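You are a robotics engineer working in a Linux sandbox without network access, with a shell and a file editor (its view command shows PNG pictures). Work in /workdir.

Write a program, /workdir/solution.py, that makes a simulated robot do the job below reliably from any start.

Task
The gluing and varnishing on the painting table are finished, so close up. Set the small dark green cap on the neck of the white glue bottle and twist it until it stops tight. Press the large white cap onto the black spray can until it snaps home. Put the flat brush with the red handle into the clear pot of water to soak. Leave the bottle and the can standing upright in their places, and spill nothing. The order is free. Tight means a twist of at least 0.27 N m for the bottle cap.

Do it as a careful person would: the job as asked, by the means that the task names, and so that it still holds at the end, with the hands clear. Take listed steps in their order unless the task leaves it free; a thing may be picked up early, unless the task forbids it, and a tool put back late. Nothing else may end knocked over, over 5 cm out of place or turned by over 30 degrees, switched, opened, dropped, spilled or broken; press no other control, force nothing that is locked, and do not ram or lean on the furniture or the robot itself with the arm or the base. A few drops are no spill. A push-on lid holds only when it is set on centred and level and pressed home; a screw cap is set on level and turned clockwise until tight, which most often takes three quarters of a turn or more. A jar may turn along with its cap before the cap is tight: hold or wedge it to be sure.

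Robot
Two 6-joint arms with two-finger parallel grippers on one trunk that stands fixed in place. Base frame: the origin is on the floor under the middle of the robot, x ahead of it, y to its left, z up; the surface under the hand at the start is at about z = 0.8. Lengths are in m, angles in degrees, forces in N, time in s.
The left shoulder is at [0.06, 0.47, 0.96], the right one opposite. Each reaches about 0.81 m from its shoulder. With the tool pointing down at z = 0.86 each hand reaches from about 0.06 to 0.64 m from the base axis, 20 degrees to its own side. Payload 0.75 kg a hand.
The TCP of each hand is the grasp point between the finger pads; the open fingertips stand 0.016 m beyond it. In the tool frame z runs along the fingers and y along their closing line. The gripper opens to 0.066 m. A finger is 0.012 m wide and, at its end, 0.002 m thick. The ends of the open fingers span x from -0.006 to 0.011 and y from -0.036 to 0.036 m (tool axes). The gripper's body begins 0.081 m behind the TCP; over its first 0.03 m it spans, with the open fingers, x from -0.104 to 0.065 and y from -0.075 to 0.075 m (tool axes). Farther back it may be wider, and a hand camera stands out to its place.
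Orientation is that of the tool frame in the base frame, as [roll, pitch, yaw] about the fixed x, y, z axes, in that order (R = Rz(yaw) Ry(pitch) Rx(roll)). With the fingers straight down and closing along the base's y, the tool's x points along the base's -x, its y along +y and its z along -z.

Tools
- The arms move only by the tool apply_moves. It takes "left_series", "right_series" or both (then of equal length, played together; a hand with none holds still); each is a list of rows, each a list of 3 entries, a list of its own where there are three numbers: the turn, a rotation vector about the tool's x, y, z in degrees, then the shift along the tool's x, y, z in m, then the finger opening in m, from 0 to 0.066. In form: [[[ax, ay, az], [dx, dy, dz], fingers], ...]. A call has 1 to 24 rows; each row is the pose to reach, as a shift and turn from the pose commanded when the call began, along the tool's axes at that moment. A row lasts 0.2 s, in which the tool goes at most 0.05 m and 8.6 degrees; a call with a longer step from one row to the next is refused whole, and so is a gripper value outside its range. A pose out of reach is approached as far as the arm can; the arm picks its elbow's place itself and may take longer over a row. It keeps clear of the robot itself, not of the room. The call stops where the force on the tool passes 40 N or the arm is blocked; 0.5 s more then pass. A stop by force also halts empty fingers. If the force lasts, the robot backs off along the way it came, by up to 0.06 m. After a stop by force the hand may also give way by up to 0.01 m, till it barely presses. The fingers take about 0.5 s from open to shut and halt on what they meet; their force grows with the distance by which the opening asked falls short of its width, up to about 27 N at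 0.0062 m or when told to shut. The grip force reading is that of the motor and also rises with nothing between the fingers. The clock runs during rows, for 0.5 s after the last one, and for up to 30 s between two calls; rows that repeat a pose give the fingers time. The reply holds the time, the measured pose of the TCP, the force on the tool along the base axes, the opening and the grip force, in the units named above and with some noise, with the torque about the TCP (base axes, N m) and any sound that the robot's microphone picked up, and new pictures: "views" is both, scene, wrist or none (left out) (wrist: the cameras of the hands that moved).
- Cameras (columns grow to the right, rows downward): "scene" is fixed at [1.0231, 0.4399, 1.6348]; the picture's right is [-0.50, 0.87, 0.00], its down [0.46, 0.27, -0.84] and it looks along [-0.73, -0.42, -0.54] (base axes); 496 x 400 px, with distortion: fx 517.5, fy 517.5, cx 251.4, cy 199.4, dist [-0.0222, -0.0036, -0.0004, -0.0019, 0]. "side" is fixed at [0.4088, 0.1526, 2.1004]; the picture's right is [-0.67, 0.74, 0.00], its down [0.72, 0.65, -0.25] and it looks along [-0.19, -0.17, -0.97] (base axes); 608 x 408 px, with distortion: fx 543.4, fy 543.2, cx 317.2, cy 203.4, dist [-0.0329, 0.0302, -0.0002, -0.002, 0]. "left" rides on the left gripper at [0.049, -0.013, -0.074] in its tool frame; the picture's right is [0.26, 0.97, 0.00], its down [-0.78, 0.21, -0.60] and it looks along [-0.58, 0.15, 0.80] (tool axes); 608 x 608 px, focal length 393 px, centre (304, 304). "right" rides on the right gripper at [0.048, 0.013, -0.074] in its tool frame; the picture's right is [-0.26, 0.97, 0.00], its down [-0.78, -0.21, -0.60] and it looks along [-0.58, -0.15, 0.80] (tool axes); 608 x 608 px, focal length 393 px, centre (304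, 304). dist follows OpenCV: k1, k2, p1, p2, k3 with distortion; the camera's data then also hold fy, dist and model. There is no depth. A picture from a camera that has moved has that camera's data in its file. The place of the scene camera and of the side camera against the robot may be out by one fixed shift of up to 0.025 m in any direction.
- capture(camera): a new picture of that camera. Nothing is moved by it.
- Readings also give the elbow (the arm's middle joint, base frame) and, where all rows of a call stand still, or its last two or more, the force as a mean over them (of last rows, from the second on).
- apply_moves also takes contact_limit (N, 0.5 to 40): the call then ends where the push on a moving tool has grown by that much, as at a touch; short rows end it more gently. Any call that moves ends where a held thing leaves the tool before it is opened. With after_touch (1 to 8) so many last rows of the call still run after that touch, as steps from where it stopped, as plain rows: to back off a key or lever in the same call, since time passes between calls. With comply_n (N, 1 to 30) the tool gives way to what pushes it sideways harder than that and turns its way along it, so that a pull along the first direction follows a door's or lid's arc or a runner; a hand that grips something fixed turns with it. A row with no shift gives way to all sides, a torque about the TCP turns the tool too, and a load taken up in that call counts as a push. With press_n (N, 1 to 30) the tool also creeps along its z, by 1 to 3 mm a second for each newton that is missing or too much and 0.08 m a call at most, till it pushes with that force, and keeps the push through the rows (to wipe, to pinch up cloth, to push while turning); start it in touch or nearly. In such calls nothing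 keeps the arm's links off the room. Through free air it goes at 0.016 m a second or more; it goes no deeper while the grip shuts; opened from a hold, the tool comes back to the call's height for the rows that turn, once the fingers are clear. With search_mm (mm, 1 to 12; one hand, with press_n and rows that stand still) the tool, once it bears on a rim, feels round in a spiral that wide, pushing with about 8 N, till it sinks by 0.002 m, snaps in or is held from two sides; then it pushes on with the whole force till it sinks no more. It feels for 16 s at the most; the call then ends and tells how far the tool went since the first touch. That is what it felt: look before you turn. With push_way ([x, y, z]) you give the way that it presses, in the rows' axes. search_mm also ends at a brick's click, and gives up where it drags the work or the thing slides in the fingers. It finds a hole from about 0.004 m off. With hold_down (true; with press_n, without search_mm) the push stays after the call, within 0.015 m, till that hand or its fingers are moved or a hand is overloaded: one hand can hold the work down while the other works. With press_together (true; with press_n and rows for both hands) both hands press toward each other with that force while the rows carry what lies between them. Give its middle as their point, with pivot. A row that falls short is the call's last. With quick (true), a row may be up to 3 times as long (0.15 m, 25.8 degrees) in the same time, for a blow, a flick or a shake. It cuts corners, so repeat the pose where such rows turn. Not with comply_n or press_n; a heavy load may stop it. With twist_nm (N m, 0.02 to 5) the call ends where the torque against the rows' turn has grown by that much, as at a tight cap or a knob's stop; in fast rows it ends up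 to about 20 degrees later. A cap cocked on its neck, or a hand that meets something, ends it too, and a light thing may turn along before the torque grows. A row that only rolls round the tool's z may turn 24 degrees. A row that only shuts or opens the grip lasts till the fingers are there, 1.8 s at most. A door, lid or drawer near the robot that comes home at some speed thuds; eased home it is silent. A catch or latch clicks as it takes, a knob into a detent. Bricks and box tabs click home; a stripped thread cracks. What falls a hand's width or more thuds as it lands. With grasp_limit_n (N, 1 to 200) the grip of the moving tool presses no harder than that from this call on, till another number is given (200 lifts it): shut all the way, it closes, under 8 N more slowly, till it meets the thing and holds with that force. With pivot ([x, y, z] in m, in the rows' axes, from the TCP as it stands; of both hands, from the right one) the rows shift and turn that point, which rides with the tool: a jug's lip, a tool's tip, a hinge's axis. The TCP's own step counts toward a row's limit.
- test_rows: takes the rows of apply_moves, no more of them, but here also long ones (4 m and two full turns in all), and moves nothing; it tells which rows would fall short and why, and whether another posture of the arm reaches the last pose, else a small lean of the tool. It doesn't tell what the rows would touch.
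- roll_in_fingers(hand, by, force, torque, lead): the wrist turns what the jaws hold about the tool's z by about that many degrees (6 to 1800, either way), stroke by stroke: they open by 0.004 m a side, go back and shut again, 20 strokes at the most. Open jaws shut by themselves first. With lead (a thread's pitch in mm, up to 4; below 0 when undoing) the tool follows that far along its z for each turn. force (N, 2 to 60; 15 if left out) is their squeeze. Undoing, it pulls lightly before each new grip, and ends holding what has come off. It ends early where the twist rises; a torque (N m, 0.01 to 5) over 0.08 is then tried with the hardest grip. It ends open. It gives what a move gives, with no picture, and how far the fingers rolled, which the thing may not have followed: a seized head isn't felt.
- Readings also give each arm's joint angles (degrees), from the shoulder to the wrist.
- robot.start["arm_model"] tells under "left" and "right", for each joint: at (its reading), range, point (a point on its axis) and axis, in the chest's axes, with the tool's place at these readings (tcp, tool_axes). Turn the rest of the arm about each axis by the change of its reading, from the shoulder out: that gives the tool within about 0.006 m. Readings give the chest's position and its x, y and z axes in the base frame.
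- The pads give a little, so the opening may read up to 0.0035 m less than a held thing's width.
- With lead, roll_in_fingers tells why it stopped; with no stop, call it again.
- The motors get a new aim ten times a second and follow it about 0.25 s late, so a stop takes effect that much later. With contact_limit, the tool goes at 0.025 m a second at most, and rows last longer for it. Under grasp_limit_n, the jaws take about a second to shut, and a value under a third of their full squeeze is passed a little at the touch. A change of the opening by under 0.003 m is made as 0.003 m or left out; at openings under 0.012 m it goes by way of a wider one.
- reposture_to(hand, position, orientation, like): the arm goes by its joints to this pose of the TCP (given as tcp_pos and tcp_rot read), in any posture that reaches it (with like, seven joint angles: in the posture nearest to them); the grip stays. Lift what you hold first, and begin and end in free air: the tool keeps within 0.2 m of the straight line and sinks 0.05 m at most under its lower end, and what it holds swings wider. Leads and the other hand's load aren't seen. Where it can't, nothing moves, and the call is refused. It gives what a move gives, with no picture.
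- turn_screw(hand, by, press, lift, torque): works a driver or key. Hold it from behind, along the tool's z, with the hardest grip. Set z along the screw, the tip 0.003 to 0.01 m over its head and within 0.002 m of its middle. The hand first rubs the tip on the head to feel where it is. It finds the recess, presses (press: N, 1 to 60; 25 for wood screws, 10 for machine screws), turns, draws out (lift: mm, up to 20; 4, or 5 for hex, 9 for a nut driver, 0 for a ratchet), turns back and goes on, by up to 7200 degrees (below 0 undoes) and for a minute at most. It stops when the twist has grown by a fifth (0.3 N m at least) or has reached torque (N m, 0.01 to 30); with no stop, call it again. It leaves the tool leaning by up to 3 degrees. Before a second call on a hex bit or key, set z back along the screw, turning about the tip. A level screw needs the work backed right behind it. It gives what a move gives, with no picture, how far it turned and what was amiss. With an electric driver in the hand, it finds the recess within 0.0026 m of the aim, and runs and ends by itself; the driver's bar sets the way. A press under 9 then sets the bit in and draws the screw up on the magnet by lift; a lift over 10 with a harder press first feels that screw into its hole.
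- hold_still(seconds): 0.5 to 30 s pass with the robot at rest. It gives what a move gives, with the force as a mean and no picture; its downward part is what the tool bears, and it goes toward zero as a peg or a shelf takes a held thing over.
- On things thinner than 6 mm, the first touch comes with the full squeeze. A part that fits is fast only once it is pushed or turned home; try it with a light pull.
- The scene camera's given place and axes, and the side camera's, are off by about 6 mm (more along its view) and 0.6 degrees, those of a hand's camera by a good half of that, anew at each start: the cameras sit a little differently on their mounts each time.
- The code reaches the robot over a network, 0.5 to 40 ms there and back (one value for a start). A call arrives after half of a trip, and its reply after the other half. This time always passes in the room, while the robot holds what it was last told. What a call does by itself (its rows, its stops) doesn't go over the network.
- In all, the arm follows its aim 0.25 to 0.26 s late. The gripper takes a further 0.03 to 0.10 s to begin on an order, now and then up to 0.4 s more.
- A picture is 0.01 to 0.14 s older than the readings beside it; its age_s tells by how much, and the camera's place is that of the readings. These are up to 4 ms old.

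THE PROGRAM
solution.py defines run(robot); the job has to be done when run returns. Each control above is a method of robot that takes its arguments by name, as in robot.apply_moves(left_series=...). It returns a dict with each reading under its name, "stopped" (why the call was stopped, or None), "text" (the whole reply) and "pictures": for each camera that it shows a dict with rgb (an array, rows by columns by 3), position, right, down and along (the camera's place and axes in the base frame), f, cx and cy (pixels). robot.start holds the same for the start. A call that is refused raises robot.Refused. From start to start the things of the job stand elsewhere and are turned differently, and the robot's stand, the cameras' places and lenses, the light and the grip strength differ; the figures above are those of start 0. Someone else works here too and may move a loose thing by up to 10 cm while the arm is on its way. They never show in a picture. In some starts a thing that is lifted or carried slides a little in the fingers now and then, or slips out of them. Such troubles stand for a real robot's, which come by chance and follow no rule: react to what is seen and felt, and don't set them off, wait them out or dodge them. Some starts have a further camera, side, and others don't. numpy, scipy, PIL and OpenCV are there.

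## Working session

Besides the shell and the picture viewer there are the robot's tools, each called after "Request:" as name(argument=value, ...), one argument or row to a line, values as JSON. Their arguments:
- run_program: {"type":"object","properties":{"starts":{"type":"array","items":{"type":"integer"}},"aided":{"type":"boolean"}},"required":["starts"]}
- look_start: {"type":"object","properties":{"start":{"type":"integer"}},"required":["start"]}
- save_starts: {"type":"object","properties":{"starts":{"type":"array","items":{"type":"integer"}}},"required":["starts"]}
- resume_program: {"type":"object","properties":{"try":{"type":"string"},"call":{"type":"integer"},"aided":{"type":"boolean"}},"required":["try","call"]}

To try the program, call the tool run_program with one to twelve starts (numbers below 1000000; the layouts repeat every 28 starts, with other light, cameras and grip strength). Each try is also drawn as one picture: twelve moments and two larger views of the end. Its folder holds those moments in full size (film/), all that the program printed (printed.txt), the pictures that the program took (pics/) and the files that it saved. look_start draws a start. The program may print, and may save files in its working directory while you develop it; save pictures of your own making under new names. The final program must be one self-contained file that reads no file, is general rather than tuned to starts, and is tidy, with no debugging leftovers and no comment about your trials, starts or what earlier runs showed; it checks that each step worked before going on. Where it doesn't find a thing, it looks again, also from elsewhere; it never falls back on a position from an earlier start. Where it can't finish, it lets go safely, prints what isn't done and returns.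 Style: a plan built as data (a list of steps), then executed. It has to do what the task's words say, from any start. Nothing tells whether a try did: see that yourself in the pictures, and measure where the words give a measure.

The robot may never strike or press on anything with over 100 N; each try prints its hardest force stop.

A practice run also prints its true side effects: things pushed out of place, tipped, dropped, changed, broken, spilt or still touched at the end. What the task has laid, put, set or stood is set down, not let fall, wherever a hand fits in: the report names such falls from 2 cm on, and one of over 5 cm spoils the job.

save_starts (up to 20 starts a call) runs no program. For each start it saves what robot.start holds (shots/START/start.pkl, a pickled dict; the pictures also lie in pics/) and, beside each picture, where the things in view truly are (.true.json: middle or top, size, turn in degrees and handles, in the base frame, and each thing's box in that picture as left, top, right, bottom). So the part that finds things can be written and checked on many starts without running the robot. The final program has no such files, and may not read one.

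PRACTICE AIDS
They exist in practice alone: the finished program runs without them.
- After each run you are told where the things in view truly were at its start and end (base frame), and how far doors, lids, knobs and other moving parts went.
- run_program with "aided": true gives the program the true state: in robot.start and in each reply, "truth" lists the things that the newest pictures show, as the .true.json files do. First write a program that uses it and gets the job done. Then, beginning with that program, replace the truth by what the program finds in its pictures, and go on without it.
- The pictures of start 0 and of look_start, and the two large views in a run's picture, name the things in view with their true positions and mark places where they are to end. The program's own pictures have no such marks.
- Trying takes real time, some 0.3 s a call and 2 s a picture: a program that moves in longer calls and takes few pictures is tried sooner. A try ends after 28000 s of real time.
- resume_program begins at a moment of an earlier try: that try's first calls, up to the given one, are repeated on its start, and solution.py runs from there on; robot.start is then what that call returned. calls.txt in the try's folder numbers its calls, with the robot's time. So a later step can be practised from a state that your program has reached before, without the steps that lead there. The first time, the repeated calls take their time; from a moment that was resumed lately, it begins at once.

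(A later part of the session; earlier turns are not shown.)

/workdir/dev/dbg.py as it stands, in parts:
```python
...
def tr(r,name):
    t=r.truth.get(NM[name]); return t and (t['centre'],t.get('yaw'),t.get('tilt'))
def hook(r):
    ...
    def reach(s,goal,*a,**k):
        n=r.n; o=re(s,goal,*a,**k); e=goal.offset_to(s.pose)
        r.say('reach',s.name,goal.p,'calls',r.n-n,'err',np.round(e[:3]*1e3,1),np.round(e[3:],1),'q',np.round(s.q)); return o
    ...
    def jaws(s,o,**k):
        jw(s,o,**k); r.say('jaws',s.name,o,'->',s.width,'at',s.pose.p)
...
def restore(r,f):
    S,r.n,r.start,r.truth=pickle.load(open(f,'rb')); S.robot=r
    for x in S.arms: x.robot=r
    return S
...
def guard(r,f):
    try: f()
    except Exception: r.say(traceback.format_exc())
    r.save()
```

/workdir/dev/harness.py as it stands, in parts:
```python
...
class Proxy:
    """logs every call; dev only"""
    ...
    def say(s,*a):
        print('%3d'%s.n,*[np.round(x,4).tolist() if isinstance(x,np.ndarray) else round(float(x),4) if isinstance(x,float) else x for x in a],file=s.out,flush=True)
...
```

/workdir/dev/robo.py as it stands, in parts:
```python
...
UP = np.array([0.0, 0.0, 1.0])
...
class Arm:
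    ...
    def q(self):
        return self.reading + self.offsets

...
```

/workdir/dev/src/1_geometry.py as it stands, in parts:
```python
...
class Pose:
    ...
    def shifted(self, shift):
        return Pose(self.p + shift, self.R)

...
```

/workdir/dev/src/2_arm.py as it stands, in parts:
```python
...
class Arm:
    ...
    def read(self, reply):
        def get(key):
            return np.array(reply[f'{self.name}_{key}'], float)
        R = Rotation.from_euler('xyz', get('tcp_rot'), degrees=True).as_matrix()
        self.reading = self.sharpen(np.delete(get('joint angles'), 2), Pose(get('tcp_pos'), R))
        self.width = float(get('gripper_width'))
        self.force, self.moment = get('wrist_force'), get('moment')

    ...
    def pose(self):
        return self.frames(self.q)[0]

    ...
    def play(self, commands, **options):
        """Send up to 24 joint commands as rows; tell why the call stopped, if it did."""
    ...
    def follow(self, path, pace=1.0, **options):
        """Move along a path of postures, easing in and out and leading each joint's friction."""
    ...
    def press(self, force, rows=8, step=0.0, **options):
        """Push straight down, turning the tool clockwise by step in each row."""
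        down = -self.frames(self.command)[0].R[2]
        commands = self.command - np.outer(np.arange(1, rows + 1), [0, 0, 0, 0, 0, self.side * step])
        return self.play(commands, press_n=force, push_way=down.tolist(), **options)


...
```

```bash
cd /workdir; d=$(ls -d runs/* | tail -1); cat $d/dev.txt | cut -c1-260
```

```text
  0 ===== survey 0.0
 33 locate bottle 16 True sup 0.77 p [0.395, 0.2243, 0.7999] moved None err [-1.0, 1.3]
 33 locate bottle cap 16 True sup 0.86 p [0.2888, 0.1807, 0.8001] moved None err [-1.2, 0.7]
 33 locate can 16 True sup 0.63 p [0.4148, -0.1622, 0.7997] moved None err [-0.2, 1.8]
 33 locate can cap 16 True sup 0.89 p [0.3102, -0.2589, 0.8006] moved None err [0.2, 1.1]
 33 locate pot 16 True sup 0.57 p [0.4034, 0.0102, 0.8018] moved None err [-0.6, 1.2]
 33 locate brush 16 True sup 0.65 p [0.3204, -0.0059, 0.801] moved None err [-0.6, -0.9]
 33 checkpoint 33
 33 ===== take_can_cap 64.3
 34 jaws right 0.066 -> 0.066 at [0.2729, -0.3467, 1.156]
 36 locate can cap 1 True sup 0.92 p [0.3104, -0.259, 0.7994] moved [0.2, -0.1, -1.1] err [0.4, 1.0]
 37 reach right [0.2833, -0.2638, 0.8819] calls 1 err [0.3, -0.4, 1.8] [-0.2, -0.0, -0.4] q [46.0, -4.0, 132.0, -8.0, 44.0, 42.0]
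 38 reach right [0.2833, -0.2638, 0.8419] calls 1 err [1.0, -0.2, 1.0] [-0.2, 0.1, 0.0] q [47.0, 2.0, 135.0, -10.0, 35.0, 44.0]
 39 locate can cap 1 True sup 0.78 p [0.3103, -0.2592, 0.7997] moved [-0.2, -0.2, 0.2] err [0.3, 0.8]
 42 reach right [0.2832, -0.264, 0.8421] calls 3 err [0.0, 0.5, 1.0] [-0.2, -0.4, 0.4] q [47.0, 2.0, 135.0, -11.0, 35.0, 45.0]
 44 reach right [0.3127, -0.2587, 0.8421] calls 2 err [1.0, -0.3, 1.2] [0.1, 0.4, -0.3] q [43.0, 6.0, 130.0, -9.0, 37.0, 40.0]
 45 jaws right 0.0 -> 0.064 at [0.3133, -0.2598, 0.8422]
 46 reach right [0.3133, -0.2598, 0.8672] calls 1 err [0.9, -0.5, 0.1] [0.0, -0.1, 0.1] q [43.0, 2.0, 128.0, -8.0, 42.0, 39.0]
 47 hold can cap sup 0.85 p [8.4, -0.1, 40.5] axis [-9.8, -0.1] change [-1.7, -1.3, -1.0] w 0.064 truth ([0.311, -0.262, 0.853], -91.0, 0)
 47 checkpoint 47
 47 ===== press_can_cap 95.6
 50 locate can 1 True sup 0.64 p [0.4153, -0.1626, 0.7979] moved [0.5, -0.4, -1.9] err [0.3, 1.4]
 51 hold can cap sup 0.92 p [8.5, -0.1, 40.4] axis [-10.2, -0.4] change [0.1, 0.0, -0.1] w 0.064 truth ([0.367, -0.089, 1.103], -60.0, 0)
 53 reach right [0.4159, -0.1615, 1.0829] calls 2 err [-0.4, -0.1, 0.7] [0.0, -0.1, -0.1] q [41.0, 16.0, 65.0, -0.0, 88.0, -0.0]
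 55 reach right [0.4159, -0.1615, 1.0361] calls 1 err [0.3, 0.2, -0.7] [-0.1, -0.0, 0.0] q [41.0, 15.0, 75.0, -0.0, 79.0, 0.0]
 57    >> apply_moves ['heard: snap']
 59 jaws right 0.066 -> 0.066 at [0.4137, -0.1628, 1.0295]
 60 checkpoint 60
 60 ===== park 120.2
 61 ===== take_brush 123.6
 62 jaws right 0.048 -> 0.048 at [0.272, -0.3473, 1.161]
 65 locate brush 1 True sup 0.7 p [0.32, -0.0068, 0.8011] moved [-0.5, -0.9, 0.1] err [-1.0, -1.8]
 67 reach right [0.3198, -0.0584, 0.8427] calls 2 err [-0.2, -0.9, 1.2] [-0.4, -0.1, -0.2] q [53.0, 26.0, 99.0, 19.0, 40.0, -51.0]
 68 locate brush 1 True sup 0.66 p [0.3202, -0.0061, 0.8006] moved [0.3, 0.7, -0.5] err [-0.8, -1.1]
 73 reach right [0.3202, -0.0577, 0.8423] calls 5 err [-0.1, -0.3, 0.8] [0.2, -0.1, 0.3] q [53.0, 26.0, 99.0, 19.0, 40.0, -49.0]
 75 reach right [0.3202, -0.0577, 0.8173] calls 2 err [-0.2, 1.4, 0.3] [-0.3, -0.1, -0.7] q [53.0, 29.0, 100.0, 21.0, 37.0, -53.0]
 76 jaws right 0.0 -> 0.0158 at [0.3205, -0.0585, 0.8168]
 78 reach right [0.3205, -0.0585, 0.8568] calls 2 err [0.3, 1.3, -1.3] [-0.3, 0.1, -0.0] q [53.0, 24.0, 99.0, 18.0, 43.0, -49.0]
 79 hold brush sup 0.71 p [-42.4, 0.0, 31.8] axis [-20.2, 0.1] change [1.2, -0.0, -1.4] w 0.0158 truth ([0.32, -0.006, 0.846], 90.0, 0)
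 79 checkpoint 79
 79 ===== dip_brush 155.0
 82 locate pot 1 True sup 0.84 p [0.4035, 0.011, 0.8009] moved [0.1, 0.8, -1.0] err [-0.5, 2.0]
 83 hold brush sup 0.66 p [-42.1, 0.1, 31.5] axis [-20.7, 0.3] change [0.3, 0.1, -0.3] w 0.0158 truth ([0.285, -0.019, 1.065], -144.0, 69)
 85 reach right [0.4352, 0.0378, 1.0808] calls 2 err [0.5, -0.0, 0.8] [0.0, -0.1, -0.2] q [58.0, 27.0, 61.0, -20.0, 47.0, -154.0]
 88 reach right [0.4236, 0.0283, 0.9528] calls 2 err [1.0, -0.3, 0.2] [0.2, 0.4, -0.2] q [59.0, 28.0, 84.0, -37.0, 25.0, -134.0]
 90 jaws right 0.048 -> 0.0478 at [0.4245, 0.0289, 0.9536]
 92 checkpoint 92
 92 ===== park 178.1
 96 ===== bring_bottle 195.7
 97 jaws left 0.048 -> 0.048 at [0.2688, 0.353, 1.1584]
 99 locate bottle 1 True sup 0.85 p [0.3946, 0.2238, 0.8009] moved [-0.4, -0.5, 0.9] err [-1.4, 0.8]
102 reach left [0.3966, 0.2223, 0.9849] calls 3 err [-0.0, 0.1, 3.4] [0.0, 0.2, -0.0] q [36.0, 13.0, 89.0, 0.0, 79.0, 0.0]
103 locate bottle 1 True sup 0.72 p [0.3942, 0.2238, 0.8031] moved [-0.4, -0.0, 2.2] err [-1.8, 0.8]
106 reach left [0.3962, 0.2223, 0.9871] calls 3 err [-0.3, 0.2, -2.0] [0.0, -0.4, -0.0] q [36.0, 12.0, 88.0, 0.0, 80.0, 0.0]
108 reach left [0.3962, 0.2223, 0.9621] calls 2 err [1.0, -1.1, 0.1] [-0.0, 0.0, 0.1] q [37.0, 13.0, 92.0, -0.0, 75.0, 0.0]
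109 jaws left 0.0 -> 0.0235 at [0.3947, 0.2222, 0.9618]
111 reach left [0.3947, 0.2222, 0.9738] calls 2 err [-1.0, -0.1, 1.3] [-0.0, 0.4, -0.0] q [37.0, 13.0, 90.0, -0.0, 78.0, 0.0]
112 hold bottle sup 0.81 p [-0.7, 0.4, 160.0] axis [1.1, -0.1] change [-2.1, -0.4, 1.3] w 0.0235 truth ([0.397, 0.222, 0.889], 86.0, 0)
113 reach left [0.3959, 0.2224, 0.9751] calls 1 err [-0.1, 0.5, -1.9] [-0.2, -0.3, -0.1] q [36.0, 13.0, 89.0, -0.0, 79.0, 0.0]
116 reach left [0.3663, 0.1627, 0.9751] calls 3 err [-0.4, -0.4, -0.8] [0.1, -0.0, 0.1] q [45.0, 17.0, 84.0, 0.0, 80.0, 8.0]
118 reach left [0.3367, 0.103, 0.9751] calls 2 err [0.5, -0.9, -1.1] [-0.1, 0.3, 0.1] q [53.0, 22.0, 76.0, 0.0, 84.0, 16.0]
119 hold bottle sup 0.73 p [-0.9, 0.4, 160.3] axis [1.1, -0.1] change [-0.1, -0.1, 0.3] w 0.0235 truth ([0.336, 0.104, 0.893], 86.0, 1)
121 reach left [0.3367, 0.103, 0.9664] calls 2 err [-1.0, 0.3, -1.0] [0.1, -0.0, -0.1] q [53.0, 22.0, 77.0, 1.0, 82.0, 16.0]
123 jaws left 0.048 -> 0.0475 at [0.338, 0.103, 0.9617]
125 locate bottle 1 True sup 0.77 p [0.3354, 0.105, 0.8014] moved [0.4, 0.7, -1.7] err [-1.6, 1.0]
125 checkpoint 125
125 ===== take_bottle_cap 239.3
126 jaws left 0.048 -> 0.0475 at [0.3388, 0.1018, 0.9955]
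128 locate bottle cap 1 True sup 0.88 p [0.2882, 0.1801, 0.8003] moved [-0.6, -0.6, 0.2] err [-1.8, 0.1]
129 reach left [0.2882, 0.1801, 0.8403] calls 1 err [-0.3, 1.3, -0.2] [-0.2, -0.3, 0.2] q [52.0, 16.0, 114.0, 0.0, 50.0, -50.0]
130 locate bottle cap 1 True sup 0.84 p [0.2883, 0.1801, 0.7997] moved [0.1, -0.0, -0.6] err [-1.7, 0.1]
131 reach left [0.2883, 0.1801, 0.8397] calls 1 err [0.1, 0.3, 0.8] [-0.1, -0.1, 0.2] q [52.0, 16.0, 114.0, 0.0, 50.0, -50.0]
132 reach left [0.2883, 0.1801, 0.8197] calls 1 err [-0.0, 0.1, 0.5] [-0.0, -0.1, 0.2] q [52.0, 18.0, 115.0, 0.0, 46.0, -50.0]
133 jaws left 0.0 -> 0.0285 at [0.288, 0.1804, 0.8186]
135 reach left [0.288, 0.1804, 0.8436] calls 2 err [-0.4, -0.6, 0.3] [0.2, 0.0, 0.4] q [52.0, 15.0, 114.0, 0.0, 51.0, -50.0]
136 hold bottle cap sup 0.86 p [-1.2, 0.1, 18.8] axis [0.6, -0.1] change [-1.0, -0.3, 0.0] w 0.0285 truth ([0.29, 0.18, 0.834], -90.0, 0)
136 checkpoint 136
136 ===== set_bottle_cap 253.6
138 locate bottle 1 True sup 0.87 p [0.3354, 0.1051, 0.8017] moved [-0.0, 0.2, 0.3] err [-1.6, 1.1]
139 hold bottle cap sup 0.81 p [-1.4, 0.2, 19.4] axis [0.2, -0.0] change [-0.2, 0.1, 0.6] w 0.0285 truth ([0.337, 0.08, 1.014], -41.0, 1)
141 reach left [0.3345, 0.1061, 0.9931] calls 2 err [-1.0, 0.7, 0.0] [0.2, -0.1, 0.0] q [53.0, 20.0, 76.0, 0.0, 85.0, -0.0]
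143 reach left [0.3345, 0.1061, 0.9811] calls 1 err [0.2, 0.2, -0.4] [0.0, -0.3, 0.1] q [53.0, 20.0, 78.0, 0.0, 82.0, -0.0]
146 jaws left 0.048 -> 0.0475 at [0.3357, 0.1062, 0.9664]
147 checkpoint 147
147 ===== hold_bottle 271.3
148 jaws right 0.066 -> 0.0658 at [0.2734, -0.3494, 1.1579]
152 locate bottle 1 True sup 0.51 p [0.3319, 0.1044, 0.7985] moved [-3.5, -0.7, -3.2] err [-5.1, -0.6]
153 reach right [0.2899, 0.0687, 0.8868] calls 1 err [0.1, 0.9, -1.1] [0.2, -0.3, -0.2] q [79.0, 40.0, 103.0, 50.0, -55.0, -28.0]
154 locate bottle 1 True sup 0.53 p [0.3367, 0.1066, 0.7982] moved [4.9, 2.2, -0.3] err [-0.3, 1.6]
159 reach right [0.2948, 0.0709, 0.8864] calls 5 err [0.1, 0.2, 1.2] [0.1, -0.5, 0.1] q [78.0, 40.0, 102.0, 49.0, -55.0, -27.0]
163 reach right [0.34, 0.1094, 0.8781] calls 4 err [-0.2, 0.2, 1.1] [0.0, -0.5, 0.1] q [74.0, 47.0, 88.0, 48.0, -48.0, -31.0]
164 jaws right 0.0 -> 0.0493 at [0.3411, 0.11, 0.8784]
164 checkpoint 164
164 ===== grip_bottle_cap 298.7
165 jaws left 0.048 -> 0.0475 at [0.3343, 0.1075, 1.0033]
168 locate bottle 1 True sup 0.92 p [0.3358, 0.106, 0.8047] moved [-1.0, -0.6, 6.6] err [-1.2, 1.0]
171 reach left [0.3358, 0.106, 0.9977] calls 3 err [-0.1, 0.3, 0.9] [-0.1, -0.2, -0.2] q [53.0, 20.0, 75.0, 0.0, 85.0, 150.0]
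172 locate bottle 1 True sup 0.9 p [0.3356, 0.106, 0.8051] moved [-0.2, 0.0, 0.4] err [-1.4, 1.0]
174 reach left [0.3356, 0.106, 0.9981] calls 2 err [-0.6, 0.0, 1.7] [0.1, -0.4, 0.4] q [53.0, 20.0, 75.0, -0.0, 85.0, 150.0]
177 reach left [0.3356, 0.106, 0.9731] calls 3 err [-1.1, 0.3, 2.7] [-0.2, -0.2, -0.1] q [53.0, 20.0, 79.0, 0.0, 81.0, 150.0]
178 jaws left 0.0 -> 0.0285 at [0.3352, 0.1076, 0.9706]
178 checkpoint 178
```

```bash
cd /workdir/runs/022_start1; ls ov pics | head -80; cat /workdir/dev/mo.py; cat /workdir/dev/montage.py; python /workdir/dev/mo.py 'ov/*'; cat calls.txt | sed -n '1,3p;150,180p' | cut -c1-160
```

```text
ov:
036_loc_can_cap.jpg
039_loc_can_cap.jpg
047_hold_can_cap.jpg
050_loc_can.jpg
051_hold_can_cap.jpg
065_loc_brush.jpg
068_loc_brush.jpg
079_hold_brush.jpg
082_loc_pot.jpg
083_hold_brush.jpg
099_loc_bottle.jpg
103_loc_bottle.jpg
112_hold_bottle.jpg
119_hold_bottle.jpg
125_loc_bottle.jpg
128_loc_bottle_cap.jpg
130_loc_bottle_cap.jpg
136_hold_bottle_cap.jpg
138_loc_bottle.jpg
139_hold_bottle_cap.jpg
152_loc_bottle.jpg
154_loc_bottle.jpg
168_loc_bottle.jpg
172_loc_bottle.jpg

pics:
000_left.json
000_left.png
000_right.json
000_right.png
000_scene.json
000_scene.png
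000_side.json
000_side.png
004_left.json
004_left.png
006_left.json
006_left.png
008_left.json
008_left.png
011_left.json
011_left.png
013_left.json
013_left.png
019_left.json
019_left.png
021_left.json
021_left.png
024_right.json
024_right.png
026_right.json
026_right.png
028_right.json
028_right.png
031_right.json
031_right.png
033_right.json
033_right.png
039_right.json
039_right.png
041_right.json
041_right.png
045_right.json
045_right.png
049_right.json
049_right.png
058_right.json
058_right.png
062_right.json
062_right.png
063_right.json
063_right.png
067_right.json
067_right.png
081_right.json
081_right.png
085_right.json
085_right.png
097_right.json
import sys,glob
from montage import montage
fs=[f for a in sys.argv[1:] for f in sorted(glob.glob(a))]
montage(fs,'/workdir/view/a.png',min(len(fs),3 if len(fs)<=6 else 4),w=None if len(fs)<=3 else 480 if len(fs)<=6 else 400,labels=[f.split('/')[-1][:-4] for f in fs])
import sys, cv2, numpy as np
def montage(files, out, cols, w=None, labels=None):
    ims=[cv2.imread(f) if isinstance(f,str) else f for f in files]
    if w: ims=[cv2.resize(i,(w,int(i.shape[0]*w/i.shape[1])),interpolation=cv2.INTER_AREA if w<i.shape[1] else cv2.INTER_CUBIC) for i in ims]
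    H=max(i.shape[0] for i in ims); W=max(i.shape[1] for i in ims)
    rows=(len(ims)+cols-1)//cols
    M=np.zeros((rows*H,cols*W,3),np.uint8)
    for k,i in enumerate(ims):
        r,c=divmod(k,cols); M[r*H:r*H+i.shape[0],c*W:c*W+i.shape[1]]=i
        if labels: cv2.putText(M,str(labels[k]),(c*W+4,r*H+16),0,0.55,(0,255,255),2)
    cv2.imwrite(out,M)
1 3.2 s apply_moves
2 7.3 s apply_moves
3 7.3 s capture
150 283.7 s apply_moves
151 284.8 s apply_moves
152 284.8 s capture
153 286.6 s apply_moves
154 286.6 s capture
155 287.9 s apply_moves
156 288.9 s apply_moves
157 289.8 s apply_moves
158 290.7 s apply_moves
159 291.7 s apply_moves
160 295.0 s apply_moves
161 295.7 s apply_moves
162 296.5 s apply_moves
163 297.4 s apply_moves
164 298.7 s apply_moves
165 299.9 s apply_moves
166 305.6 s apply_moves
167 308.6 s apply_moves
168 308.6 s capture
169 310.2 s apply_moves
170 311.0 s apply_moves
171 311.7 s apply_moves
172 311.7 s capture
173 312.8 s apply_moves
174 313.5 s apply_moves
175 315.3 s apply_moves
176 316.0 s apply_moves
177 316.7 s apply_moves
178 318.0 s apply_moves
```

View /workdir/runs/022_start1/film.png

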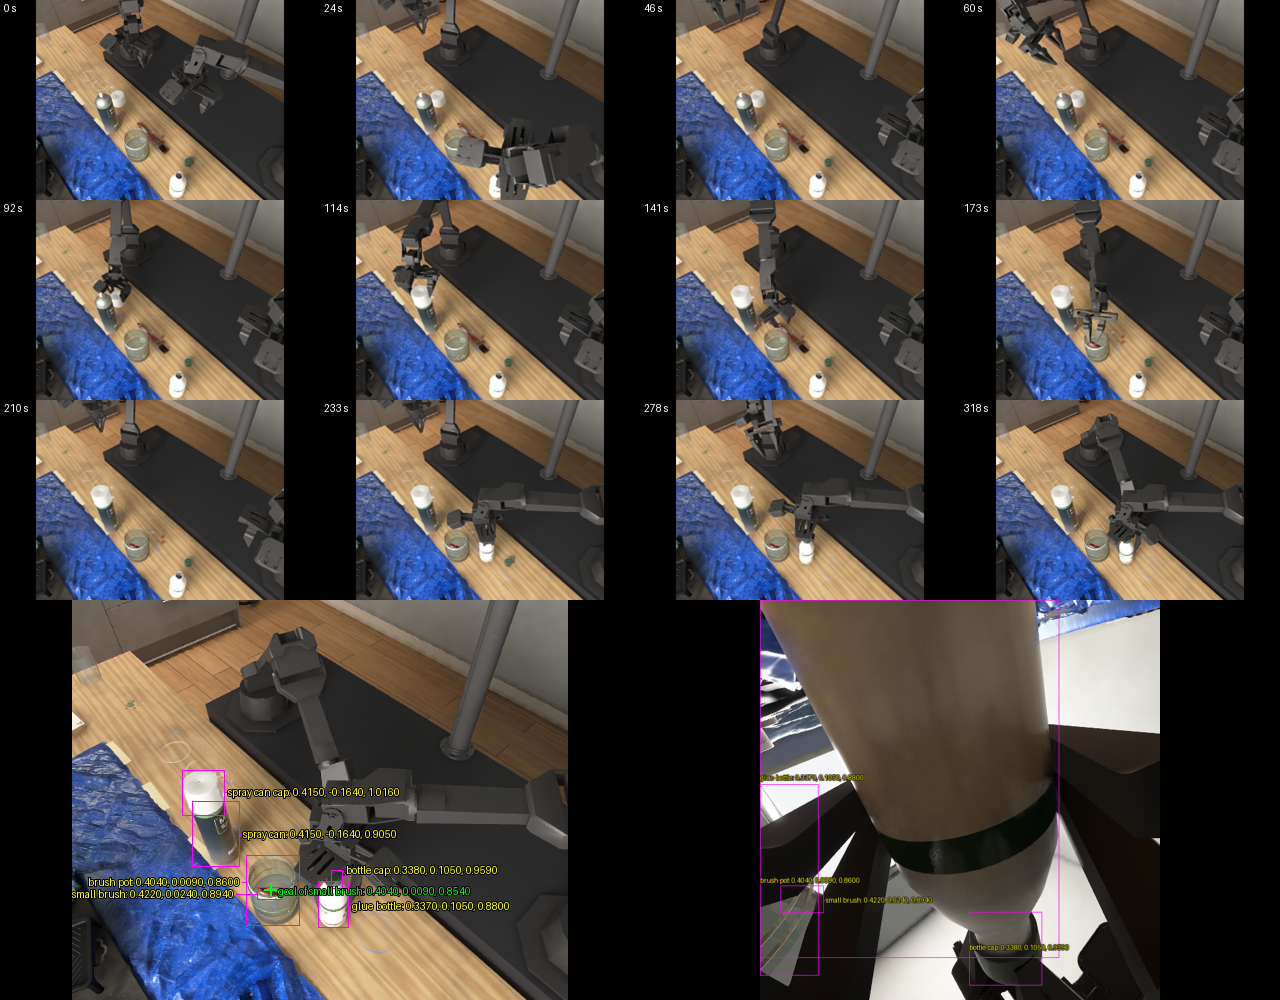

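View /workdir/view/a.png

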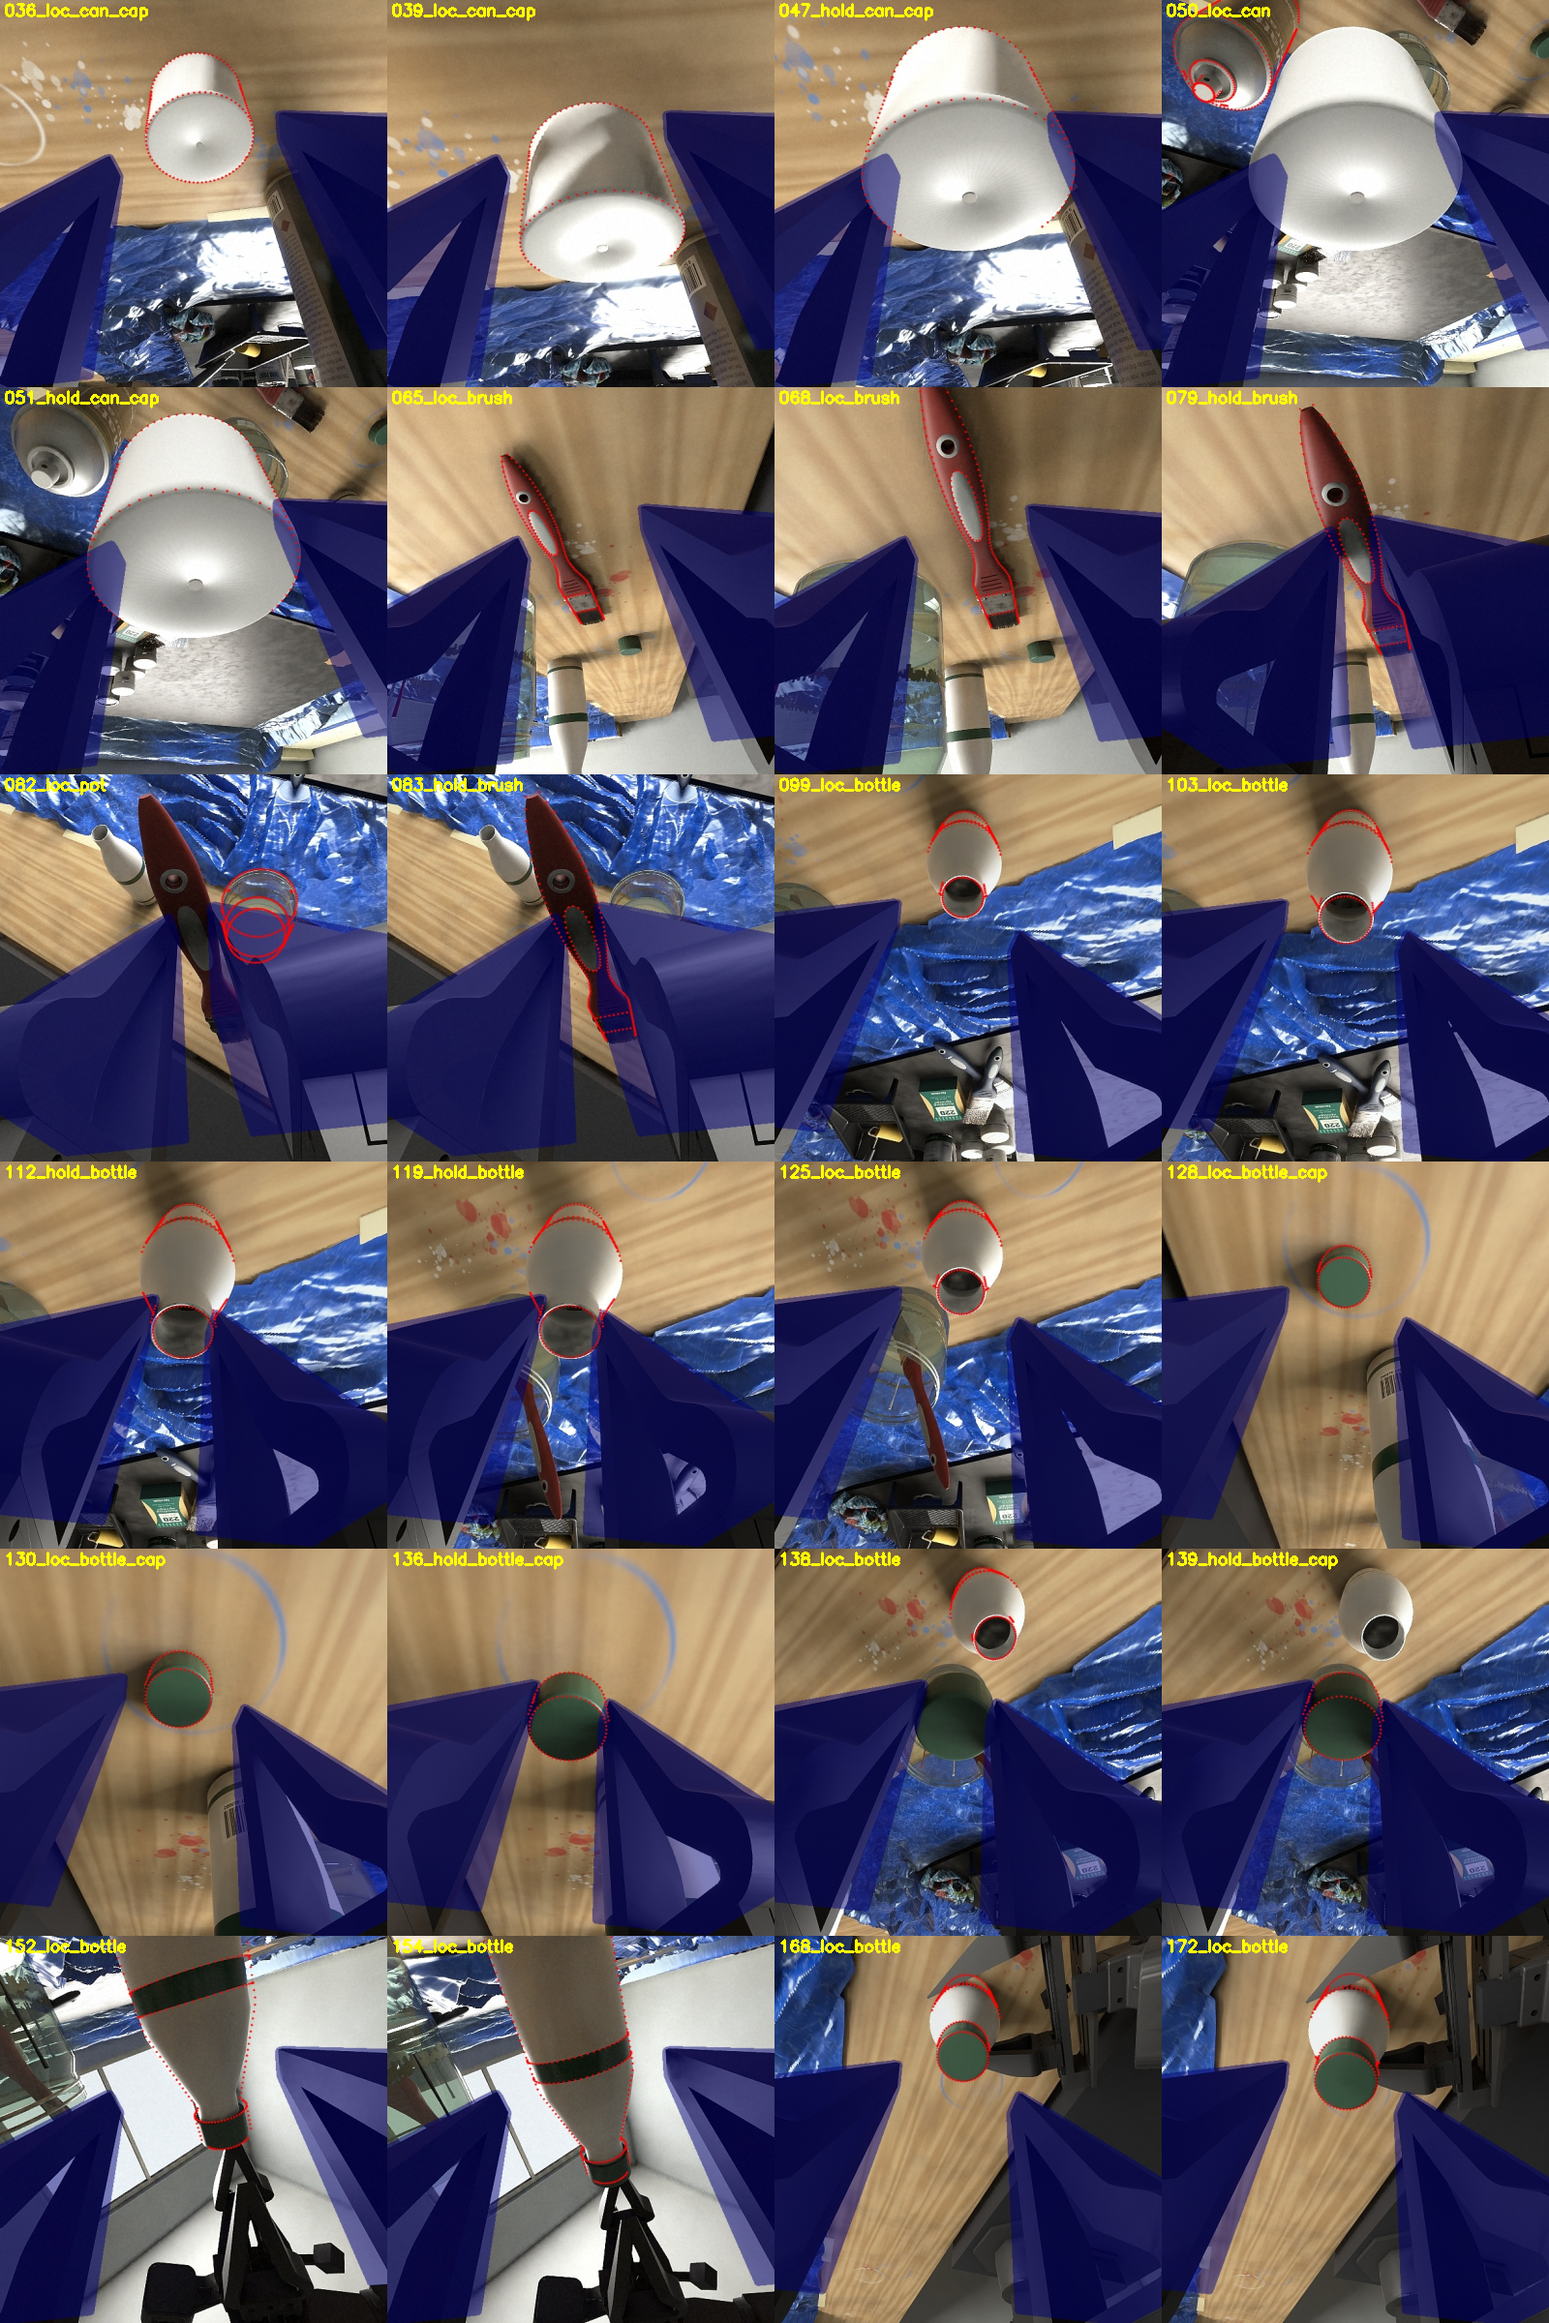

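```bash
cd /workdir; cat > solution.py <<'E'
import sys,time; sys.path.insert(0,'/workdir/dev')
from dbg import *
def run(robot):
    r=Proxy(robot); hook(r)
    def go():
        J=restore(r,'/workdir/runs/022_start1/ck_178.pkl'); L,R=J.arms
        def st(look=False):
            if look: r.capture(camera='left')
            R.read(r.last)
            r.say('q6',round(L.q[5],1),'cmd',round(L.command[5]+L.offsets[5],1),'z',L.pose.p[2],'F',L.force,'M',L.moment,'RM',R.moment,'RF',R.force,*([tr(r,'bottle cap'),tr(r,'bottle')] if look else []))
        L.press(5,6); st(1)
        for k in range(12):
            s=L.press(5,8,5,twist_nm=.3); r.say(s); st(bool(s))
            if s or L.q[5]<-120: break
        r.hold_still(seconds=.5); L.read(r.last); st()
        for k in range(10):
            L.play([L.command-[0,0,0,0,0,2]]*1+[L.command-[0,0,0,0,0,4]]*2); st(k%3==2)
            if 'crack' in L.report: break
    guard(r,go)
E
```

```text
(no output)
```

Request:
resume_program(
  try="runs/022_start1",
  call=178,
  aided=true,
)

```text
start 1: the program ran to its end; ended at 347 s after 23 calls; force stops 0; side effects: glue is still touched; glue/cap is still touched; picture: runs/023_start1/film.png
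truly, at the start (base frame, m): glue bottle middle [0.396, 0.223, 0.878], turned 85.0 degrees; spray can middle [0.415, -0.164, 0.905], turned -87.0 degrees; small brush middle [0.321, -0.005, 0.805], turned 90.0 degrees; brush pot middle [0.404, 0.009, 0.86], turned -3.0 degrees; spray nozzle middle [0.415, -0.164, 1.022], slid to -0.0 (shut 0.0, open 0.003); bottle cap middle [0.29, 0.18, 0.809], turned -90.0 degrees; spray can cap middle [0.31, -0.26, 0.827], turned -90.0 degrees
truly, at the end (base frame, m): glue bottle middle [0.338, 0.104, 0.878], turned 85.0 degrees; spray can middle [0.415, -0.164, 0.905], turned -87.0 degrees; small brush middle [0.422, 0.024, 0.894], turned -139.0 degrees; brush pot middle [0.404, 0.009, 0.86], turned -3.0 degrees; bottle cap middle [0.338, 0.104, 0.953], turned -1.0 degrees; spray nozzle middle [0.415, -0.164, 1.022], slid to -0.0 (shut 0.0, open 0.003); spray can cap middle [0.415, -0.164, 1.016], turned -60.0 degrees
truly, parts that move: spray nozzle slides from 0 (shut) to 3 (open) mm: -0 at the start, -0 to -0 on the way, -0 at the end
```

```bash
cd /workdir; d=$(ls -d runs/* | tail -1); cat $d/dev.txt | cut -c1-260
```

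```text
180 q6 150.2 cmd 150.4 z 0.9688 F [9.1, -11.0, 10.3] M [0.41, 0.47, -0.02] RM [0.01, 0.09, -0.04] RF [1.4, 2.5, 0.1] ([0.339, 0.103, 0.957], -41.0, 0) ([0.339, 0.104, 0.878], 85.0, 0)
181 None
181 q6 110.5 cmd 110.7 z 0.9684 F [1.6, -3.6, 4.5] M [-0.18, -0.16, 0.02] RM [-0.11, 0.09, -0.07] RF [1.1, 2.2, -0.5]
182 None
182 q6 70.5 cmd 70.7 z 0.968 F [1.4, -2.2, 6.9] M [-0.02, -0.19, 0.04] RM [-0.13, -0.03, -0.09] RF [1.9, 0.5, 0.7]
183 None
183 q6 30.4 cmd 30.6 z 0.9671 F [8.6, -11.9, 20.3] M [0.5, 0.4, 0.09] RM [-0.07, -0.15, -0.04] RF [1.2, 1.0, 0.2]
184 None
184 q6 -9.6 cmd -9.4 z 0.9665 F [2.0, -3.3, 9.2] M [-0.07, 0.03, 0.05] RM [-0.03, 0.01, -0.09] RF [0.0, 0.7, 0.2]
185 None
185 q6 -49.4 cmd -49.2 z 0.9659 F [5.4, -11.0, 15.8] M [0.4, 0.45, 0.05] RM [0.04, -0.03, -0.1] RF [0.4, 0.6, 0.1]
186 None
186 q6 -89.5 cmd -89.3 z 0.9649 F [0.1, -2.4, 11.4] M [0.07, 0.21, 0.07] RM [-0.05, -0.02, -0.05] RF [0.8, 1.1, -0.2]
187 None
187 q6 -129.6 cmd -129.4 z 0.9645 F [0.0, -2.3, 10.7] M [0.09, 0.24, 0.09] RM [-0.06, 0.02, -0.01] RF [0.9, 1.2, 0.1]
188 q6 -129.8 cmd -129.4 z 0.9645 F [1.1, -3.1, 10.5] M [0.16, 0.28, 0.1] RM [-0.01, 0.03, -0.06] RF [0.9, 1.4, 0.4]
189 q6 -133.5 cmd -133.4 z 0.9644 F [1.3, -3.4, 12.6] M [0.22, 0.4, 0.08] RM [-0.05, 0.04, -0.11] RF [0.7, 1.4, -0.3]
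190 q6 -137.4 cmd -137.4 z 0.9643 F [0.5, -3.8, 11.5] M [0.15, 0.37, 0.1] RM [-0.05, 0.01, -0.06] RF [1.1, 0.1, 0.7]
192 q6 -141.4 cmd -141.4 z 0.9643 F [1.6, -3.4, 12.4] M [0.2, 0.44, 0.07] RM [-0.02, 0.04, -0.04] RF [0.3, 0.8, 0.0] ([0.338, 0.104, 0.954], 27.0, 0) ([0.338, 0.104, 0.878], 85.0, 0)
193 q6 -145.1 cmd -145.4 z 0.9642 F [-1.2, 0.7, 8.1] M [-0.13, 0.18, 0.11] RM [-0.01, 0.01, -0.01] RF [0.6, 1.1, 0.3]
194 q6 -149.3 cmd -149.4 z 0.9642 F [-1.0, 0.5, 8.9] M [-0.12, 0.26, 0.07] RM [0.02, 0.0, -0.01] RF [0.7, 0.8, 0.8]
196 q6 -153.2 cmd -153.4 z 0.9641 F [-0.1, -0.4, 8.6] M [-0.1, 0.24, 0.09] RM [-0.01, -0.01, -0.02] RF [0.3, -0.2, -0.6] ([0.338, 0.104, 0.954], 15.0, 0) ([0.338, 0.104, 0.878], 85.0, 0)
197 q6 -157.2 cmd -157.4 z 0.964 F [-1.1, 0.8, 7.7] M [-0.17, 0.21, 0.11] RM [0.02, 0.03, 0.03] RF [0.9, 0.9, -0.2]
198 q6 -161.6 cmd -161.4 z 0.964 F [0.2, 1.2, 8.9] M [-0.12, 0.31, 0.1] RM [0.01, 0.06, -0.01] RF [0.4, 0.5, -0.5]
200 q6 -165.6 cmd -165.4 z 0.9639 F [-5.8, 7.2, 4.5] M [-0.35, 0.07, 0.08] RM [0.0, 0.01, 0.06] RF [0.0, 0.6, -0.2] ([0.338, 0.104, 0.954], 3.0, 0) ([0.338, 0.104, 0.878], 85.0, 0)
201 q6 -169.3 cmd -169.4 z 0.9639 F [-1.3, 0.5, 7.2] M [-0.16, 0.26, 0.07] RM [0.05, 0.02, -0.05] RF [0.7, 0.4, 0.4]
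```

```bash
cd /workdir; cat > solution.py <<'E'
import sys,time; sys.path.insert(0,'/workdir/dev')
from dbg import *
def run(robot):
    r=Proxy(robot); hook(r)
    def go():
        J=restore(r,'/workdir/runs/022_start1/ck_178.pkl'); L,R=J.arms
        def st(look=False):
            if look: r.capture(camera='left')
            R.read(r.last)
            r.say('q6',round(L.q[5],1),'cmd',round(L.command[5]+L.offsets[5],1),'z',L.pose.p[2],'F',L.force,'M',L.moment,'RM',R.moment,'RF',R.force,*([tr(r,'bottle cap'),tr(r,'bottle')] if look else []))
        P=L.pose; q0=L.q.copy()
        for stroke in range(3):
            L.press(5,4); st(1)
            for k in range(12):
                s=L.press(5,5,8,twist_nm=.3); st(bool(s))
                if s or L.q[5]<-120: break
            if s: r.say(s); break
            st(1); L.jaws(.048); L.follow([L.q,q0],3); L.reach(P.shifted(-UP*.003),.3,.0007); L.jaws(0)
        r.hold_still(seconds=.5); L.read(r.last); st()
        for k in range(10):
            L.play([L.command-[0,0,0,0,0,2]]*1+[L.command-[0,0,0,0,0,4]]*2); st(k%3==2)
            if 'crack' in L.report: break
    guard(r,go)
E
```

```text
(no output)
```

Request:
resume_program(
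  try="runs/022_start1",
  call=178,
  aided=true,
)

```text
start 1: the program ran to its end; ended at 332 s after 12 calls; force stops 0; side effects: glue is still touched; picture: runs/024_start1/film.png
truly, at the start (base frame, m): glue bottle middle [0.396, 0.223, 0.878], turned 85.0 degrees; spray can middle [0.415, -0.164, 0.905], turned -87.0 degrees; small brush middle [0.321, -0.005, 0.805], turned 90.0 degrees; brush pot middle [0.404, 0.009, 0.86], turned -3.0 degrees; spray nozzle middle [0.415, -0.164, 1.022], slid to -0.0 (shut 0.0, open 0.003); bottle cap middle [0.29, 0.18, 0.809], turned -90.0 degrees; spray can cap middle [0.31, -0.26, 0.827], turned -90.0 degrees
truly, at the end (base frame, m): glue bottle middle [0.338, 0.104, 0.879], turned 85.0 degrees; spray can middle [0.415, -0.164, 0.905], turned -87.0 degrees; small brush middle [0.422, 0.024, 0.894], turned -139.0 degrees; brush pot middle [0.404, 0.009, 0.86], turned -3.0 degrees; bottle cap middle [0.338, 0.104, 0.954], turned 39.0 degrees; spray can cap middle [0.415, -0.164, 1.016], turned -60.0 degrees
truly, parts that move: spray nozzle slides from 0 (shut) to 3 (open) mm: -0 at the start, -0 to -0 on the way, -0 at the end
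```

```bash
cd /workdir; d=$(ls -d runs/* | tail -1); cat $d/dev.txt | cut -c1-260
```

```text
180 q6 150.2 cmd 150.4 z 0.9689 F [9.7, -11.9, 10.8] M [0.45, 0.47, -0.03] RM [0.21, -0.45, -0.09] RF [1.3, 2.4, -0.6] ([0.339, 0.103, 0.957], -41.0, 0) ([0.339, 0.104, 0.878], 85.0, 0)
181 q6 110.8 cmd 111.0 z 0.9684 F [9.8, -13.9, 12.1] M [0.48, 0.38, -0.01] RM [-0.11, 0.08, -0.06] RF [1.1, 2.4, -0.5]
182 q6 70.6 cmd 70.8 z 0.9681 F [9.6, -13.0, 13.9] M [0.69, 0.35, 0.01] RM [-0.08, -0.22, 0.05] RF [2.2, 0.1, 0.7]
183 q6 30.9 cmd 31.1 z 0.9676 F [0.2, -1.3, 3.1] M [-0.24, -0.16, 0.1] RM [-0.2, 0.03, -0.1] RF [0.7, 1.3, 0.2]
184 q6 -9.4 cmd -9.2 z 0.9668 F [9.0, -11.1, 11.4] M [0.22, 0.22, 0.05] RM [-0.04, -0.04, -0.17] RF [0.2, 0.8, 0.2]
185 q6 -49.2 cmd -49.0 z 0.9662 F [2.3, -6.2, 9.6] M [-0.28, 0.08, 0.09] RM [-0.16, -0.02, -0.07] RF [1.1, 1.8, 0.1]
186 q6 -89.5 cmd -89.3 z 0.9654 F [-2.8, 1.2, 3.3] M [-0.29, -0.18, 0.03] RM [-0.06, 0.02, -0.16] RF [1.0, 0.6, -0.1]
187 q6 -129.4 cmd -129.2 z 0.9647 F [-4.8, 4.4, 2.9] M [-0.29, -0.22, 0.03] RM [-0.04, 0.1, -0.12] RF [1.0, 1.8, 0.1]
188 q6 -129.4 cmd -129.2 z 0.9647 F [-4.8, 4.4, 2.9] M [-0.29, -0.22, 0.03] RM [-0.04, 0.1, -0.12] RF [1.0, 1.8, 0.1] ([0.338, 0.104, 0.954], 39.0, 0) ([0.338, 0.104, 0.878], 85.0, 0)
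189 jaws left 0.048 -> 0.0475 at [0.3346, 0.1054, 0.9647]
189 REFUSED apply_moves row 5 steps farther than a row can; nothing moved
189 Traceback (most recent call last):
  File "/workdir/dev/dbg.py", line 61, in guard
    try: f()
         ~^^
  File "solution.py", line 18, in go
    st(1); L.jaws(.048); L.follow([L.q,q0],3); L.reach(P.shifted(-UP*.003),.3,.0007); L.jaws(0)
                         ~~~~~~~~^^^^^^^^^^^^
  File "/workdir/dev/robo.py", line 298, in follow
    stopped = self.play(commands[first:first + 24], **options)
  File "/workdir/dev/robo.py", line 272, in play
    reply = self.robot.apply_moves(**{f'{self.name}_series': rows}, **options)
  File "/workdir/dev/harness.py", line 18, in call
    try: r=f(**kw)
           ~^^^^^^
    return self._answer()
           ~~~~~~~~~~~~^^
Refused: row 5 steps farther than a row can; nothing moved
```

```bash
cd /workdir; python - <<'E'
s=open('solution.py').read()
s=s.replace("L.follow([L.q,q0],3);","[L.play([L.command+[0,0,0,0,0,20*k] for k in range(1,8)]) for _ in (0,1)];")
open('solution.py','w').write(s)
E
```

```text
(no output)
```

Request:
resume_program(
  try="runs/022_start1",
  call=178,
  aided=true,
)

```text
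start 1: the program ran to its end; ended at 380 s after 54 calls; force stops 0; side effects: glue is still touched; glue/cap is still touched; picture: runs/025_start1/film.png
truly, at the start (base frame, m): glue bottle middle [0.396, 0.223, 0.878], turned 85.0 degrees; spray can middle [0.415, -0.164, 0.905], turned -87.0 degrees; small brush middle [0.321, -0.005, 0.805], turned 90.0 degrees; brush pot middle [0.404, 0.009, 0.86], turned -3.0 degrees; spray nozzle middle [0.415, -0.164, 1.022], slid to -0.0 (shut 0.0, open 0.003); bottle cap middle [0.29, 0.18, 0.809], turned -90.0 degrees; spray can cap middle [0.31, -0.26, 0.827], turned -90.0 degrees
truly, at the end (base frame, m): glue bottle middle [0.337, 0.102, 0.879], turned 79.0 degrees; spray can middle [0.415, -0.164, 0.905], turned -87.0 degrees; small brush middle [0.422, 0.024, 0.894], turned -139.0 degrees; brush pot middle [0.404, 0.009, 0.86], turned -3.0 degrees; bottle cap middle [0.336, 0.101, 0.952], turned 132.0 degrees; spray can cap middle [0.415, -0.164, 1.016], turned -60.0 degrees
truly, parts that move: spray nozzle slides from 0 (shut) to 3 (open) mm: -0 at the start, -0 to -0 on the way, -0 at the end
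```

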